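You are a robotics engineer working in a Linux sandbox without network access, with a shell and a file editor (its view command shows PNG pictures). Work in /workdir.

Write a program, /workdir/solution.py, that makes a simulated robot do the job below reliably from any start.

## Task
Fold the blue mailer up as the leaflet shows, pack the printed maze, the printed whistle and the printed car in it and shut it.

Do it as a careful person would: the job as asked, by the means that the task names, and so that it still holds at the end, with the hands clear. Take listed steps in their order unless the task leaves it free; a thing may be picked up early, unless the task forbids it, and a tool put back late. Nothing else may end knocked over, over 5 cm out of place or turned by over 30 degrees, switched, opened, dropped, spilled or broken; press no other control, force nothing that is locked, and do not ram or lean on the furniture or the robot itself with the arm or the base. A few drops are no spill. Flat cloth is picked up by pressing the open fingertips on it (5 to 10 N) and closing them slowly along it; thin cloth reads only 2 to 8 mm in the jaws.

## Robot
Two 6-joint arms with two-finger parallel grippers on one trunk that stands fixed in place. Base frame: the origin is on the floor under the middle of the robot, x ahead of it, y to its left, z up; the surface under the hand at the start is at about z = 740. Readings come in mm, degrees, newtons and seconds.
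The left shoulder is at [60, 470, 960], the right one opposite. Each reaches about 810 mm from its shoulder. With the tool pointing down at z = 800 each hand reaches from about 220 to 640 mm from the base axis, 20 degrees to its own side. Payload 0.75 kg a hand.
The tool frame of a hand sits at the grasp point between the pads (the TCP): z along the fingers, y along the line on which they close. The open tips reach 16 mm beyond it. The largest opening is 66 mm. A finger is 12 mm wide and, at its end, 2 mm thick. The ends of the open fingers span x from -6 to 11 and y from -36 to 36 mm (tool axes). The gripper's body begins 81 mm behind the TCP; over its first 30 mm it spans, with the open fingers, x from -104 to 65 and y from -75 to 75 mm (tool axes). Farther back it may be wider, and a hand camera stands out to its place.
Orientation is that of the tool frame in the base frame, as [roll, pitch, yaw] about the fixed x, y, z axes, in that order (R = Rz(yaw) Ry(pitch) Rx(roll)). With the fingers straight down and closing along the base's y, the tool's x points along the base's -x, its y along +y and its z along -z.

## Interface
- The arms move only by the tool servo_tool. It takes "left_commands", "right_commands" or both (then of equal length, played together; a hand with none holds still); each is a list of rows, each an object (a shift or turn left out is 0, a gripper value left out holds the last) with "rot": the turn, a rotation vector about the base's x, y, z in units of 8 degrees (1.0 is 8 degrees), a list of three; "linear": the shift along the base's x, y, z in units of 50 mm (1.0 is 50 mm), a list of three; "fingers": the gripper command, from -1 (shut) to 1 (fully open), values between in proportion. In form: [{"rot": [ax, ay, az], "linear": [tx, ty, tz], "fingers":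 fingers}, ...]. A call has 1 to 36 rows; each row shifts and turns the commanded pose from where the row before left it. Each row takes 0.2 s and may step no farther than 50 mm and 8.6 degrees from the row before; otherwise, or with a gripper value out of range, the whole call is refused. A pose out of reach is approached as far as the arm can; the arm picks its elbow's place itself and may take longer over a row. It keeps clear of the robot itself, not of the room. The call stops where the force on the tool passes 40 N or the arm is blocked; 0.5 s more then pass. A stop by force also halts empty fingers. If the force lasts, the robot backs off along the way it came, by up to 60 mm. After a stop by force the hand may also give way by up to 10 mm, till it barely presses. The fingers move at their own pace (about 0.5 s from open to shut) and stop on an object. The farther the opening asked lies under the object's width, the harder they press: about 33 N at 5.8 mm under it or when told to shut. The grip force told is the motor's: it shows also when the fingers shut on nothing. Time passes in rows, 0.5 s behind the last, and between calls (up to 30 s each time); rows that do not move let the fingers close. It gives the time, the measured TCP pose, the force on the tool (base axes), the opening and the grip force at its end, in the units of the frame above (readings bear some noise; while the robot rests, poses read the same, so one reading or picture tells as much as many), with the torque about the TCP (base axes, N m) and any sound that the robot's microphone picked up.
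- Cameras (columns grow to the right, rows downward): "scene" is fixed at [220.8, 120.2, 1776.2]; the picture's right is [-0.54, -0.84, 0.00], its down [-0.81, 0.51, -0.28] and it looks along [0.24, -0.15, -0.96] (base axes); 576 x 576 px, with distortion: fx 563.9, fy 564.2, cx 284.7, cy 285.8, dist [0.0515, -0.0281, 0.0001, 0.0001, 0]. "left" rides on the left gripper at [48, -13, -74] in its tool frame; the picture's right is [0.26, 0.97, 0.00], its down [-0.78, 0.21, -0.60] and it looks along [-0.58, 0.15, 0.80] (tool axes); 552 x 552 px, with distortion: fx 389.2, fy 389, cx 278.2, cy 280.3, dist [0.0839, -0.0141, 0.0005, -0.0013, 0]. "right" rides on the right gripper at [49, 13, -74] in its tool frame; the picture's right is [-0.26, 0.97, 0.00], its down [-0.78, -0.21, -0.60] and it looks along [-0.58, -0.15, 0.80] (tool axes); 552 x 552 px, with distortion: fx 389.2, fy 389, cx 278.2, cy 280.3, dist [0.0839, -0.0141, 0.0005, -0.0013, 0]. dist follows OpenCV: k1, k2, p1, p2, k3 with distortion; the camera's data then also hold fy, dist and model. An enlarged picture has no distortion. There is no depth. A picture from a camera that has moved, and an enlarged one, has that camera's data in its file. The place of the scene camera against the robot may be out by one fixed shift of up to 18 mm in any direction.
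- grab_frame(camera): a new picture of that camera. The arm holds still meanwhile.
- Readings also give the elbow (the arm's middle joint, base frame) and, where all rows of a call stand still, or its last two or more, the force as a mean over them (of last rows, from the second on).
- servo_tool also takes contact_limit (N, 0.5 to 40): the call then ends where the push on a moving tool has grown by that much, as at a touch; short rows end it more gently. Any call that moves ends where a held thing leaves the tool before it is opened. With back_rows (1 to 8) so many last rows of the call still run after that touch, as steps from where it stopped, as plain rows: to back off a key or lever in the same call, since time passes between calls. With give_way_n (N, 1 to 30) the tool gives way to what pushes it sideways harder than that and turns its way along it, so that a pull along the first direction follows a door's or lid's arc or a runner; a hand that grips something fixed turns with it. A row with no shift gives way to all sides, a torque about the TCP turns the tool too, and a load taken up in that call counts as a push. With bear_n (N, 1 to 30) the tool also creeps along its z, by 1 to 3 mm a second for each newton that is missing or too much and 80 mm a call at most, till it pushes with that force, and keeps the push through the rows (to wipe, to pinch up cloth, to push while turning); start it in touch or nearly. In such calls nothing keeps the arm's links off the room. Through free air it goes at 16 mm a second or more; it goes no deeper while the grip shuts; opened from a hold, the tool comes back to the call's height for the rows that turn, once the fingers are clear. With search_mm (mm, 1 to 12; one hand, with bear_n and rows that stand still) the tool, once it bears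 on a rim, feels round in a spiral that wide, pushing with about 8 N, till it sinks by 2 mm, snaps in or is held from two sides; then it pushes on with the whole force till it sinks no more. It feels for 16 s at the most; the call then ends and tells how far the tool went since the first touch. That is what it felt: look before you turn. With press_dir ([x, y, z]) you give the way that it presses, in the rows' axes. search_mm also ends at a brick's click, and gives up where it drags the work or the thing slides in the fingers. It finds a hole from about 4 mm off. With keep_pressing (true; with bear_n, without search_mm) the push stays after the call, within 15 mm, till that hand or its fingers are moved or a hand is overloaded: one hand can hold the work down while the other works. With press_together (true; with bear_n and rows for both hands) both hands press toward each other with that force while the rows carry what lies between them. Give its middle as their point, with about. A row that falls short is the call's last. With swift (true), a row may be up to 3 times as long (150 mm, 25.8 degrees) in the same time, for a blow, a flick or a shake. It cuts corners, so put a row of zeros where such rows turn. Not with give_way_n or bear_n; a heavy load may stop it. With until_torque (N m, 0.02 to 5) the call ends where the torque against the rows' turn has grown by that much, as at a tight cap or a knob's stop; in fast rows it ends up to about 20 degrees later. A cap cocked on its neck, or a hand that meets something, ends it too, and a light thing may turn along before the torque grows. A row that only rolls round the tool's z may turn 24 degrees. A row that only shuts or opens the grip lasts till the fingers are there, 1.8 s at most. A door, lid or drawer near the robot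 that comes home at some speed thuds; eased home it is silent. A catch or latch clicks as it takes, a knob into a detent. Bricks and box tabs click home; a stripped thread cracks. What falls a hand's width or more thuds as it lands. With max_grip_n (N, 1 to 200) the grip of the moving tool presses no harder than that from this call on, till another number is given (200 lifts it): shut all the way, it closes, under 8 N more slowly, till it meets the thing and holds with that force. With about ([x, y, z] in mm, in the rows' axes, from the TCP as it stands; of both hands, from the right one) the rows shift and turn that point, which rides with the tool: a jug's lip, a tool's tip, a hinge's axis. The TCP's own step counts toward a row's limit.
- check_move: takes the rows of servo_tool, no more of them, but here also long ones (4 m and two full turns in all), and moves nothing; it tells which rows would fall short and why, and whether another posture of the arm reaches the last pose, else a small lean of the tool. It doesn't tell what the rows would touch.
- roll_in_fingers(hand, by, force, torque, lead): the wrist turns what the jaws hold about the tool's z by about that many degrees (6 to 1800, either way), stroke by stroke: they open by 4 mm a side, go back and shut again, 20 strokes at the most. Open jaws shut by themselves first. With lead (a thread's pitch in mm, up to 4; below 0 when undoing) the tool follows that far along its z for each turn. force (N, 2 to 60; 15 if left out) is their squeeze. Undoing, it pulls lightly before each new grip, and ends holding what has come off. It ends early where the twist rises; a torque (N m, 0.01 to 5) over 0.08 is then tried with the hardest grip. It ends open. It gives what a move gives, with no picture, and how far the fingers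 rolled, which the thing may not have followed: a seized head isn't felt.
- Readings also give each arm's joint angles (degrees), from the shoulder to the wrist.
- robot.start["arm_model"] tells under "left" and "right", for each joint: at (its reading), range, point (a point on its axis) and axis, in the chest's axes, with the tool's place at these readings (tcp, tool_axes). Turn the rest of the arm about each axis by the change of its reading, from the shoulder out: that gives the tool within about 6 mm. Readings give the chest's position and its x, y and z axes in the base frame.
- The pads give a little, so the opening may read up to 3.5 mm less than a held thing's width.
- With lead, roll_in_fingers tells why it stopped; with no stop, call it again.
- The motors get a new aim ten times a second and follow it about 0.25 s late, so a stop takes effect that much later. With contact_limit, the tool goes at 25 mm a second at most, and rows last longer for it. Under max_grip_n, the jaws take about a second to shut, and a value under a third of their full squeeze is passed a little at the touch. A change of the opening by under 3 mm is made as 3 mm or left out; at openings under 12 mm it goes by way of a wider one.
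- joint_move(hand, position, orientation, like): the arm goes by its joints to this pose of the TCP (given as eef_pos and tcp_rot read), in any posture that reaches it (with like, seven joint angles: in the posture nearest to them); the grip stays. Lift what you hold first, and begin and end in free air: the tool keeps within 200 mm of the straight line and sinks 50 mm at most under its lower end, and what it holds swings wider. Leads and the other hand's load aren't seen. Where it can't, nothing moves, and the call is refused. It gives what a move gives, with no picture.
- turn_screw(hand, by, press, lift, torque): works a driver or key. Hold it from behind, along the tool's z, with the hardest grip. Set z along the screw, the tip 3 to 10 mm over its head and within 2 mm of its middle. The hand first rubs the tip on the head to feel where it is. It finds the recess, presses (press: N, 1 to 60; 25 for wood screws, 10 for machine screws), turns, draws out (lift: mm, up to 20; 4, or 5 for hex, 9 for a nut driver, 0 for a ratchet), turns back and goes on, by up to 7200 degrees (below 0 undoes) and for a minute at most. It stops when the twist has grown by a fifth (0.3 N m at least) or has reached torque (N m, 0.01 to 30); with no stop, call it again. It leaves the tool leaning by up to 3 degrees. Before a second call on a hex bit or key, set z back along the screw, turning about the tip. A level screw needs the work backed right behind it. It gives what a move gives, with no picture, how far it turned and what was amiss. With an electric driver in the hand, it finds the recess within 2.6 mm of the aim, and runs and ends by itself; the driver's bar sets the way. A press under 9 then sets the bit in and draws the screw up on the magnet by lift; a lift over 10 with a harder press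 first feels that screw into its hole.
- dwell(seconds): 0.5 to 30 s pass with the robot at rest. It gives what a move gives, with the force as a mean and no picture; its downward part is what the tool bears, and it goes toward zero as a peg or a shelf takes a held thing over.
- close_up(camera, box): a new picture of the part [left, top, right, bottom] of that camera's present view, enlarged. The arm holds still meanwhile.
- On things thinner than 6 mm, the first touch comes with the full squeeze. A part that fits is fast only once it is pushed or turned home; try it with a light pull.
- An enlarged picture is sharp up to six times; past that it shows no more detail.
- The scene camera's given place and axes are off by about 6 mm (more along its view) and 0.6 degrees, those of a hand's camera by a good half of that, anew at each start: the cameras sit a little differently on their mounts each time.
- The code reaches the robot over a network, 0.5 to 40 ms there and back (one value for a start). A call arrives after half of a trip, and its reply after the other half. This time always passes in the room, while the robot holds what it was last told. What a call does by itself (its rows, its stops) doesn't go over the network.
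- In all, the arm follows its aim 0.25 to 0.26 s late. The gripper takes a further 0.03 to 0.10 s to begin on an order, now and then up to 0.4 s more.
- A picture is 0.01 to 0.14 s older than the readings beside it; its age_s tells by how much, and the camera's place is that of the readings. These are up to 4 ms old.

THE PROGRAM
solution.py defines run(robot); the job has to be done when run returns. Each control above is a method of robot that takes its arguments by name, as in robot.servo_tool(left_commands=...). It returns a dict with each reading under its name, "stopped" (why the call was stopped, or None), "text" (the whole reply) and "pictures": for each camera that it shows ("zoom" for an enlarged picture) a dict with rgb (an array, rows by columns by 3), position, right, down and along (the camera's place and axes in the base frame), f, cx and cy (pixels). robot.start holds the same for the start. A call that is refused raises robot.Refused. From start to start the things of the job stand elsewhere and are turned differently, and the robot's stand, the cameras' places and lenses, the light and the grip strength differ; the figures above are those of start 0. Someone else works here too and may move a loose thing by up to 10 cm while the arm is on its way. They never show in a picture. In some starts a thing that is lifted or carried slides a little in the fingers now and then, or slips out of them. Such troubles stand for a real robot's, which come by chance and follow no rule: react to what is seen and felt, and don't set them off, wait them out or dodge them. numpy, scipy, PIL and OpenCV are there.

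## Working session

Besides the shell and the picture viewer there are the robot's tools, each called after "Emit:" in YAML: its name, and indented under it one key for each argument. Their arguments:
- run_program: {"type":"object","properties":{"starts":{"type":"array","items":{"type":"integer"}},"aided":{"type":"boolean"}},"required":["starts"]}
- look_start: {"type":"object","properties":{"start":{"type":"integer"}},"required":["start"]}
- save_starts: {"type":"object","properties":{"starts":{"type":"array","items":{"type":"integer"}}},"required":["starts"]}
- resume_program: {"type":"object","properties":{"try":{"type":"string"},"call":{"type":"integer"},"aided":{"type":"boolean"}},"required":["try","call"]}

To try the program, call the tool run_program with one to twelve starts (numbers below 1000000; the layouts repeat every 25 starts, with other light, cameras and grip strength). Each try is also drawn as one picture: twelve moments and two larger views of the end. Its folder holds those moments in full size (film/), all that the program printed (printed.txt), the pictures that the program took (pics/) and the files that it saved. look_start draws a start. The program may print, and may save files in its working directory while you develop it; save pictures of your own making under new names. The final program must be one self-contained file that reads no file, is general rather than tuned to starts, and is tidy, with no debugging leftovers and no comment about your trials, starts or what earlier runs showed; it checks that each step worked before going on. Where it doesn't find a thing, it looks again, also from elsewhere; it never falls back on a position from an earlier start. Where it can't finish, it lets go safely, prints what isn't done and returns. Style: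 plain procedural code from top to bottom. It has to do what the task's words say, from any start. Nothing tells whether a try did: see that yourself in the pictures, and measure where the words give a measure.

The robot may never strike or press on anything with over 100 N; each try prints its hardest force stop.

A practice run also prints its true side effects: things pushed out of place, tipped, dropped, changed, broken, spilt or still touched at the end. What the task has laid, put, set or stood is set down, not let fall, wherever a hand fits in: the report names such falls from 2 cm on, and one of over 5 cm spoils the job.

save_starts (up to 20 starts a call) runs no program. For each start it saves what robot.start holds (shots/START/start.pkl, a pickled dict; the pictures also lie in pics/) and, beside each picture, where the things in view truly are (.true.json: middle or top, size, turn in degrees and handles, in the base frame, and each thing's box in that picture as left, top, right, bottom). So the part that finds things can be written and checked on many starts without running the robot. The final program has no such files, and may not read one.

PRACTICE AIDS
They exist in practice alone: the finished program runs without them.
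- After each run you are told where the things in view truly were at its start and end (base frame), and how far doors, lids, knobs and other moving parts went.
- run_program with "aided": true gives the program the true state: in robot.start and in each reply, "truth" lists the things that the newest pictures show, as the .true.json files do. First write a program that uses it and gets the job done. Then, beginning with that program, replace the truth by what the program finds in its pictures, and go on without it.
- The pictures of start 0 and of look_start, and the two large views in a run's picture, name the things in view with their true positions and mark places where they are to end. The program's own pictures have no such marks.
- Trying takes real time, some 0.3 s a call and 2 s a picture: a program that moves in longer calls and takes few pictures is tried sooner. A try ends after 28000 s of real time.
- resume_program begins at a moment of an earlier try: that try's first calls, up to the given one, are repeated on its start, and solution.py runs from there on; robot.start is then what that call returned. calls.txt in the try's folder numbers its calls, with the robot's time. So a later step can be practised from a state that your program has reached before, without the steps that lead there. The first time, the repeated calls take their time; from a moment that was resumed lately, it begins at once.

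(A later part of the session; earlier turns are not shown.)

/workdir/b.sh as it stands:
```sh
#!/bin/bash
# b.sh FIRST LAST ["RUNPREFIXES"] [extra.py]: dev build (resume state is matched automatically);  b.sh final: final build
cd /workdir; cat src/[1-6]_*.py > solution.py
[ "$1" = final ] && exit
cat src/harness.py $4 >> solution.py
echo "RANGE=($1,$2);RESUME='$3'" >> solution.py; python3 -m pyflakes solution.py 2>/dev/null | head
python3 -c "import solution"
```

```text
truly, at the start (base frame, mm): blue mailer middle [362.0, -28.0, 741.0], turned -52.0 degrees; printed maze middle [298.0, 242.0, 748.0], turned -149.0 degrees; blue mailer inside top [365.0, -25.0, 743.0], turned -52.0 degrees; printed whistle middle [643.0, 206.0, 748.0], turned -44.0 degrees; printed car middle [457.0, 259.0, 749.0], turned -139.0 degrees; transfer tape middle [285.0, 330.0, 750.0], turned -99.0 degrees; blue mailer left lid wing middle [440.0, 168.0, 741.0], turned to 0.0 degrees (shut 90.0, open 0.0); blue mailer left front ear middle [219.0, 9.0, 741.0], turned to -0.0 degrees (shut 90.0, open 0.0); blue mailer front wall middle [290.0, -84.0, 741.0], turned to 0.0 degrees (shut 90.0, open 0.0); blue mailer left outer wall middle [284.0, 72.0, 741.0], turned to -0.0 degrees (shut 90.0, open 0.0); blue mailer left wall top middle [262.0, 100.0, 741.0], turned to 0.0 degrees (shut 90.0, open 0.0); blue mailer left inner wall middle [241.0, 128.0, 741.0], turned to 0.0 degrees (shut 90.0, open 0.0); blue mailer left back ear middle [362.0, 119.0, 741.0], turned to 0.0 degrees (shut 90.0, open 0.0); blue mailer back wall middle [434.0, 29.0, 741.0], turned to -0.0 degrees (shut 90.0, open 0.0); blue mailer tuck flap middle [573.0, 137.0, 741.0], turned to -0.0 degrees (shut 90.0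, open 0.0); blue mailer right front ear middle [362.0, -175.0, 741.0], turned to -0.0 degrees (shut 90.0, open 0.0)
truly, at the end (base frame, mm): blue mailer middle [387.0, -16.0, 741.0], turned -90.0 degrees; printed maze middle [404.0, -12.0, 751.0], turned 178.0 degrees; blue mailer inside top [391.0, -16.0, 743.0], turned -90.0 degrees; printed whistle middle [409.0, 33.0, 751.0], turned -17.0 degrees; printed car middle [401.0, -69.0, 752.0], turned 180.0 degrees; transfer tape middle [285.0, 330.0, 750.0], turned -99.0 degrees; blue mailer right wall top middle [387.0, -107.0, 806.0], turned to 92.8 degrees (shut 90.0, open 0.0); blue mailer right outer wall middle [387.0, -110.0, 774.0], turned to 89.6 degrees (shut 90.0, open 0.0); blue mailer right inner wall middle [387.0, -103.0, 774.0], turned to 86.6 degrees (shut 90.0, open 0.0); blue mailer right lid wing middle [388.0, -96.0, 780.0], turned to 96.6 degrees (shut 90.0, open 0.0); blue mailer left wall top middle [387.0, 74.0, 806.0], turned to 92.5 degrees (shut 90.0, open 0.0); blue mailer left outer wall middle [387.0, 77.0, 774.0], turned to 89.6 degrees (shut 90.0, open 0.0); blue mailer left front ear middle [354.0, 74.0, 773.0], turned to 89.5 degrees (shut 90.0, open 0.0); blue mailer left inner wall middle [387.0, 70.0, 774.0], turned to 86.9 degrees (shut 90.0, open 0.0); blue mailer left lid wing middle [388.0, 63.0, 780.0], turned to 97.2 degrees (shut 90.0, open 0.0); blue mailer lid middle [387.0, -16.0, 804.0], turned to 91.2 degrees (shut 90.0, open 0.0)
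truly, parts that move: blue mailer left lid wing turns from 90 (shut) to 0 (open) degrees: 0 at the start, 0 to 162.4 on the way, 97.2 at the end; blue mailer left front ear turns from 90 (shut) to 0 (open) degrees: -0 at the start, -41.9 to 152.7 on the way, 89.5 at the end; blue mailer front wall turns from 90 (shut) to 0 (open) degrees: 0 at the start, 0 to 151.7 on the way, 89.3 at the end; blue mailer left outer wall turns from 90 (shut) to 0 (open) degrees: -0 at the start, -0.2 to 90.4 on the way, 89.6 at the end; blue mailer left wall top turns from 90 (shut) to 0 (open) degrees: 0 at the start, -0.3 to 99 on the way, 92.5 at the end; blue mailer left inner wall turns from 90 (shut) to 0 (open) degrees: 0 at the start, 0 to 109.7 on the way, 86.9 at the end; blue mailer left back ear turns from 90 (shut) to 0 (open) degrees: 0 at the start, -23.2 to 152 on the way, 89.5 at the end; blue mailer back wall turns from 90 (shut) to 0 (open) degrees: -0 at the start, -0.1 to 139.6 on the way, 91.1 at the end
The mailer is folded, packed and shut.

start 10459: the program ran to its end; ended at 1716 s after 732 calls; force stops 3, the hardest at 40 N; side effects: none; picture: runs/093_start10459/film.png
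truly, at the start (base frame, mm): blue mailer middle [314.0, -104.0, 741.0], turned -69.0 degrees; printed maze middle [513.0, 267.0, 748.0], turned -174.0 degrees; blue mailer inside top [318.0, -102.0, 743.0], turned -69.0 degrees; printed whistle middle [623.0, 76.0, 748.0], turned -42.0 degrees; printed car middle [412.0, 225.0, 749.0], turned -132.0 degrees; blue mailer back wall middle [400.0, -71.0, 741.0], turned to -0.0 degrees (shut 90.0, open 0.0); blue mailer right back ear middle [439.0, -181.0, 741.0], turned to 0.0 degrees (shut 90.0, open 0.0); blue mailer right outer wall middle [358.0, -222.0, 741.0], turned to -0.0 degrees (shut 90.0, open 0.0); blue mailer lid middle [484.0, -40.0, 741.0], turned to -0.0 degrees (shut 90.0, open 0.0); blue mailer right lid wing middle [521.0, -139.0, 741.0], turned to 0.0 degrees (shut 90.0, open 0.0); transfer tape middle [285.0, 230.0, 750.0], turned -99.0 degrees; blue mailer right wall top middle [371.0, -255.0, 741.0], turned to 0.0 degrees (shut 90.0, open 0.0); blue mailer right inner wall middle [383.0, -288.0, 741.0], turned to 0.0 degrees (shut 90.0, open 0.0); blue mailer left back ear middle [357.0, 37.0, 741.0], turned to 0.0 degrees (shut 90.0, open 0.0); blue mailer front wall middle [228.0, -136.0, 741.0], turned to 0.0 degrees (shut 90.0, open 0.0); blue mailer right front ear middle [270.0, -244.0, 741.0], turned to -0.0 degrees (shut 90.0, open 0.0)
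truly, at the end (base frame, mm): blue mailer middle [392.0, -12.0, 741.0], turned -90.0 degrees; printed maze middle [405.0, -11.0, 751.0], turned 180.0 degrees; blue mailer inside top [396.0, -12.0, 743.0], turned -90.0 degrees; printed whistle middle [402.0, 47.0, 751.0], turned 167.0 degrees; printed car middle [405.0, -66.0, 752.0], turned -179.0 degrees; transfer tape middle [285.0, 230.0, 750.0], turned -99.0 degrees; blue mailer right wall top middle [392.0, -102.0, 806.0], turned to 91.8 degrees (shut 90.0, open 0.0); blue mailer right outer wall middle [392.0, -106.0, 774.0], turned to 89.6 degrees (shut 90.0, open 0.0); blue mailer right front ear middle [358.0, -102.0, 773.0], turned to 89.5 degrees (shut 90.0, open 0.0); blue mailer right inner wall middle [392.0, -99.0, 774.0], turned to 87.6 degrees (shut 90.0, open 0.0); blue mailer right lid wing middle [392.0, -91.0, 780.0], turned to 98.2 degrees (shut 90.0, open 0.0); blue mailer right back ear middle [424.0, -102.0, 772.0], turned to 89.5 degrees (shut 90.0, open 0.0); blue mailer left wall top middle [392.0, 78.0, 807.0], turned to 87.9 degrees (shut 90.0, open 0.0); blue mailer left outer wall middle [392.0, 81.0, 774.0], turned to 89.6 degrees (shut 90.0, open 0.0); blue mailer left inner wall middle [392.0, 74.0, 775.0], turned to 91.4 degrees (shut 90.0, open 0.0); blue mailer left lid wing middle [393.0, 68.0, 780.0], turned to 95.2 degrees (shut 90.0, open 0.0)
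truly, parts that move: blue mailer back wall turns from 90 (shut) to 0 (open) degrees: -0 at the start, -0.1 to 139.3 on the way, 91.1 at the end; blue mailer right back ear turns from 90 (shut) to 0 (open) degrees: 0 at the start, -21.6 to 153.4 on the way, 89.5 at the end; blue mailer right outer wall turns from 90 (shut) to 0 (open) degrees: -0 at the start, -0.1 to 90.4 on the way, 89.6 at the end; blue mailer lid turns from 90 (shut) to 0 (open) degrees: -0 at the start, -4 to 91.2 on the way, 91.2 at the end; blue mailer right lid wing turns from 90 (shut) to 0 (open) degrees: 0 at the start, -22.6 to 164.2 on the way, 98.2 at the end; blue mailer right wall top turns from 90 (shut) to 0 (open) degrees: 0 at the start, 0 to 99.4 on the way, 91.8 at the end; blue mailer right inner wall turns from 90 (shut) to 0 (open) degrees: 0 at the start, -0.1 to 109.4 on the way, 87.6 at the end; blue mailer left back ear turns from 90 (shut) to 0 (open) degrees: 0 at the start, -21.6 to 151.1 on the way, 90 at the end
The mailer is folded, packed and shut.

start 11510: the program ran to its end; ended at 1543 s after 664 calls; force stops 0; side effects: none; picture: runs/093_start11510/film.png
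truly, at the start (base frame, mm): blue mailer middle [342.0, -88.0, 741.0], turned -102.0 degrees; printed maze middle [323.0, 220.0, 748.0], turned 169.0 degrees; blue mailer inside top [346.0, -89.0, 743.0], turned -102.0 degrees; printed whistle middle [500.0, 135.0, 748.0], turned -52.0 degrees; printed car middle [460.0, 279.0, 749.0], turned -128.0 degrees; blue mailer front wall middle [253.0, -69.0, 741.0], turned to 0.0 degrees (shut 90.0, open 0.0); blue mailer back wall middle [432.0, -107.0, 741.0], turned to -0.0 degrees (shut 90.0, open 0.0); blue mailer right outer wall middle [316.0, -211.0, 741.0], turned to -0.0 degrees (shut 90.0, open 0.0); transfer tape middle [285.0, 330.0, 750.0], turned -99.0 degrees; blue mailer right front ear middle [230.0, -183.0, 741.0], turned to -0.0 degrees (shut 90.0, open 0.0); blue mailer right back ear middle [406.0, -220.0, 741.0], turned to 0.0 degrees (shut 90.0, open 0.0); blue mailer right wall top middle [308.0, -246.0, 741.0], turned to 0.0 degrees (shut 90.0, open 0.0); blue mailer left outer wall middle [369.0, 35.0, 741.0], turned to -0.0 degrees (shut 90.0, open 0.0); blue mailer left inner wall middle [383.0, 105.0, 741.0], turned to 0.0 degrees (shut 90.0, open 0.0); blue mailer left front ear middle [278.0, 45.0, 741.0], turned to -0.0 degrees (shut 90.0, open 0.0); blue mailer left back ear middle [455.0, 7.0, 741.0], turned to 0.0 degrees (shut 90.0, open 0.0)
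truly, at the end (base frame, mm): blue mailer middle [396.0, -15.0, 741.0], turned -90.0 degrees; printed maze middle [412.0, -15.0, 751.0], turned 179.0 degrees; blue mailer inside top [400.0, -15.0, 743.0], turned -90.0 degrees; printed whistle middle [415.0, 30.0, 751.0], turned -20.0 degrees; printed car middle [410.0, -71.0, 752.0], turned 180.0 degrees; transfer tape middle [285.0, 330.0, 750.0], turned -99.0 degrees; blue mailer right wall top middle [396.0, -105.0, 806.0], turned to 91.6 degrees (shut 90.0, open 0.0); blue mailer right outer wall middle [396.0, -108.0, 774.0], turned to 89.6 degrees (shut 90.0, open 0.0); blue mailer right inner wall middle [396.0, -101.0, 774.0], turned to 87.7 degrees (shut 90.0, open 0.0); blue mailer right lid wing middle [397.0, -94.0, 780.0], turned to 97.0 degrees (shut 90.0, open 0.0); blue mailer left wall top middle [395.0, 75.0, 806.0], turned to 93.7 degrees (shut 90.0, open 0.0); blue mailer left outer wall middle [395.0, 79.0, 774.0], turned to 89.6 degrees (shut 90.0, open 0.0); blue mailer left front ear middle [362.0, 75.0, 773.0], turned to 89.5 degrees (shut 90.0, open 0.0); blue mailer left inner wall middle [395.0, 72.0, 774.0], turned to 85.6 degrees (shut 90.0, open 0.0); blue mailer left lid wing middle [396.0, 65.0, 780.0], turned to 95.5 degrees (shut 90.0, open 0.0); blue mailer lid middle [396.0, -15.0, 804.0], turned to 91.2 degrees (shut 90.0, open 0.0)
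truly, parts that move: blue mailer front wall turns from 90 (shut) to 0 (open) degrees: 0 at the start, 0 to 148.8 on the way, 89.3 at the end; blue mailer back wall turns from 90 (shut) to 0 (open) degrees: -0 at the start, -0.1 to 139.7 on the way, 91.1 at the end; blue mailer right outer wall turns from 90 (shut) to 0 (open) degrees: -0 at the start, -0.1 to 90.4 on the way, 89.6 at the end; blue mailer right front ear turns from 90 (shut) to 0 (open) degrees: -0 at the start, -29.6 to 150.6 on the way, 89.5 at the end; blue mailer right back ear turns from 90 (shut) to 0 (open) degrees: 0 at the start, -25.4 to 152.9 on the way, 89.5 at the end; blue mailer right wall top turns from 90 (shut) to 0 (open) degrees: 0 at the start, 0 to 99.6 on the way, 91.6 at the end; blue mailer left outer wall turns from 90 (shut) to 0 (open) degrees: -0 at the start, -0.2 to 90.4 on the way, 89.6 at the end; blue mailer left inner wall turns from 90 (shut) to 0 (open) degrees: 0 at the start, 0 to 109.3 on the way, 85.6 at the end
The mailer is folded, packed and shut.

start 12561: the program ran to its end; ended at 1314 s after 565 calls; force stops 1, the hardest at 40 N; side effects: none; picture: runs/093_start12561/film.png
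truly, at the start (base frame, mm): blue mailer middle [308.0, -83.0, 741.0], turned -84.0 degrees; printed maze middle [320.0, 250.0, 748.0], turned 166.0 degrees; blue mailer inside top [312.0, -82.0, 743.0], turned -84.0 degrees; printed whistle middle [442.0, 162.0, 748.0], turned -54.0 degrees; printed car middle [444.0, 268.0, 749.0], turned -166.0 degrees; blue mailer front wall middle [217.0, -92.0, 741.0], turned to 0.0 degrees (shut 90.0, open 0.0); blue mailer left outer wall middle [295.0, 43.0, 741.0], turned to -0.0 degrees (shut 90.0, open 0.0); blue mailer left front ear middle [207.0, 24.0, 741.0], turned to -0.0 degrees (shut 90.0, open 0.0); blue mailer back wall middle [399.0, -73.0, 741.0], turned to -0.0 degrees (shut 90.0, open 0.0); blue mailer left wall top middle [292.0, 78.0, 741.0], turned to 0.0 degrees (shut 90.0, open 0.0); blue mailer left back ear middle [386.0, 42.0, 741.0], turned to 0.0 degrees (shut 90.0, open 0.0); blue mailer right outer wall middle [320.0, -208.0, 741.0], turned to -0.0 degrees (shut 90.0, open 0.0); blue mailer right front ear middle [230.0, -207.0, 741.0], turned to -0.0 degrees (shut 90.0, open 0.0); blue mailer left inner wall middle [288.0, 114.0, 741.0], turned to 0.0 degrees (shut 90.0, open 0.0); blue mailer right back ear middle [409.0, -189.0, 741.0], turned to 0.0 degrees (shut 90.0, open 0.0); blue mailer right wall top middle [324.0, -244.0, 741.0], turned to 0.0 degrees (shut 90.0, open 0.0)
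truly, at the end (base frame, mm): blue mailer middle [391.0, -105.0, 741.0], turned -89.0 degrees; printed maze middle [373.0, 348.0, 748.0], turned -155.0 degrees; blue mailer inside top [395.0, -105.0, 743.0], turned -89.0 degrees; printed whistle middle [545.0, 354.0, 748.0], turned 9.0 degrees; blue mailer right lid wing middle [452.0, -209.0, 865.0], turned to 20.6 degrees (shut 90.0, open 0.0); blue mailer right inner wall middle [395.0, -303.0, 742.0], turned to -0.1 degrees (shut 90.0, open 0.0); blue mailer right wall top middle [394.0, -267.0, 742.0], turned to 0.1 degrees (shut 90.0, open 0.0); blue mailer right front ear middle [359.0, -197.0, 774.0], turned to 89.0 degrees (shut 90.0, open 0.0); blue mailer right outer wall middle [394.0, -231.0, 742.0], turned to 0.5 degrees (shut 90.0, open 0.0); blue mailer right back ear middle [428.0, -194.0, 774.0], turned to 92.3 degrees (shut 90.0, open 0.0); transfer tape middle [235.0, 280.0, 750.0], turned -99.0 degrees; blue mailer tuck flap middle [465.0, -104.0, 950.0], turned to 0.1 degrees (shut 90.0, open 0.0); blue mailer lid middle [458.0, -104.0, 864.0], turned to -0.6 degrees (shut 90.0, open 0.0); blue mailer front wall middle [331.0, -107.0, 774.0], turned to 87.7 degrees (shut 90.0, open 0.0); blue mailer back wall middle [452.0, -104.0, 774.0], turned to 86.3 degrees (shut 90.0, open 0.0); blue mailer left wall top middle [388.0, 28.0, 796.0], turned to 34.4 degrees (shut 90.0, open 0.0)
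truly, parts that move: blue mailer front wall turns from 90 (shut) to 0 (open) degrees: 0 at the start, 0 to 149.8 on the way, 87.7 at the end; blue mailer left outer wall turns from 90 (shut) to 0 (open) degrees: -0 at the start, -0.2 to 90.5 on the way, 51.8 at the end; blue mailer left front ear turns from 90 (shut) to 0 (open) degrees: -0 at the start, -33.8 to 152.2 on the way, 88.8 at the end; blue mailer back wall turns from 90 (shut) to 0 (open) degrees: -0 at the start, -0.1 to 139.3 on the way, 86.3 at the end; blue mailer left wall top turns from 90 (shut) to 0 (open) degrees: 0 at the start, -16.2 to 61.4 on the way, 34.4 at the end; blue mailer left back ear turns from 90 (shut) to 0 (open) degrees: 0 at the start, -22.5 to 153.3 on the way, 88.6 at the end; blue mailer right outer wall turns from 90 (shut) to 0 (open) degrees: -0 at the start, -0.1 to 3.5 on the way, 0.5 at the end; blue mailer right front ear turns from 90 (shut) to 0 (open) degrees: -0 at the start, -33.8 to 149.7 on the way, 89 at the end
Stopped because the tabs of the left side did not click home. Not done: roll the left side in, roll the right side in, pack the toys, fold the flaps of the lid, shut the lid
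```

View /workdir/runs/093_start12561/film.png

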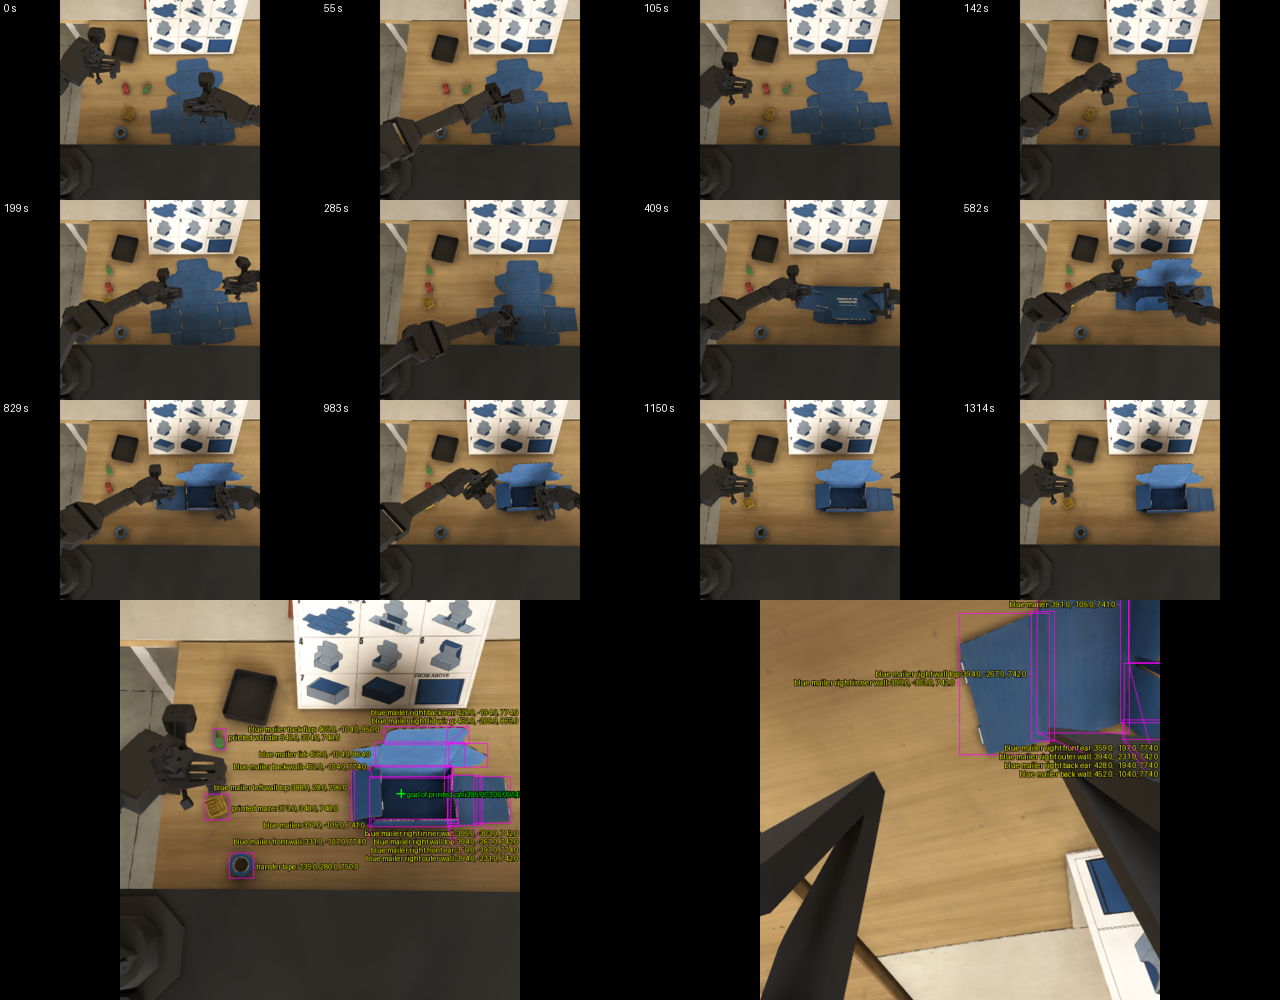

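```bash
cd /workdir && cp solution.py /workdir/sol_093.py; grep -v "servo_tool$\|grab_frame$\|dwell$" runs/093_start12561/calls.txt | head; for s in 2051 4153 5204 10459 12561; do echo $s; grep -c . runs/093_start$s/calls.txt; grep -n joint_move runs/093_start$s/calls.txt | tr '\n' ';' | cut -c1-600; echo; done
```

```text
1 1.2 s joint_move
2 2.7 s joint_move
432 1046.6 s joint_move
435 1053.5 s joint_move
2051
770
1:1 1.2 s joint_move;2:2 2.9 s joint_move;446:446 1087.4 s joint_move;449:449 1094.4 s joint_move;566:566 1334.3 s joint_move;583:583 1369.1 s joint_move;762:762 1749.7 s joint_move;766:766 1777.8 s joint_move;

4153
745
1:1 1.1 s joint_move;2:2 2.8 s joint_move;225:225 490.7 s joint_move;228:228 500.2 s joint_move;253:253 550.1 s joint_move;256:256 560.2 s joint_move;462:462 1098.5 s joint_move;479:479 1131.3 s joint_move;737:737 1687.9 s joint_move;741:741 1715.8 s joint_move;

5204
741
1:1 1.3 s joint_move;2:2 3.4 s joint_move;300:300 615.3 s joint_move;303:303 624.6 s joint_move;489:489 1135.8 s joint_move;506:506 1168.3 s joint_move;572:572 1312.8 s joint_move;589:589 1346.8 s joint_move;

10459
732
1:1 1.3 s joint_move;2:2 2.8 s joint_move;210:210 468.6 s joint_move;213:213 478.6 s joint_move;238:238 525.0 s joint_move;241:241 534.5 s joint_move;266:266 580.2 s joint_move;269:269 590.1 s joint_move;

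12561
565
1:1 1.2 s joint_move;2:2 2.7 s joint_move;432:432 1046.6 s joint_move;435:435 1053.5 s joint_move;
```

```bash
cd /workdir && ./b.sh 0 13
```

```text
(no output)
```

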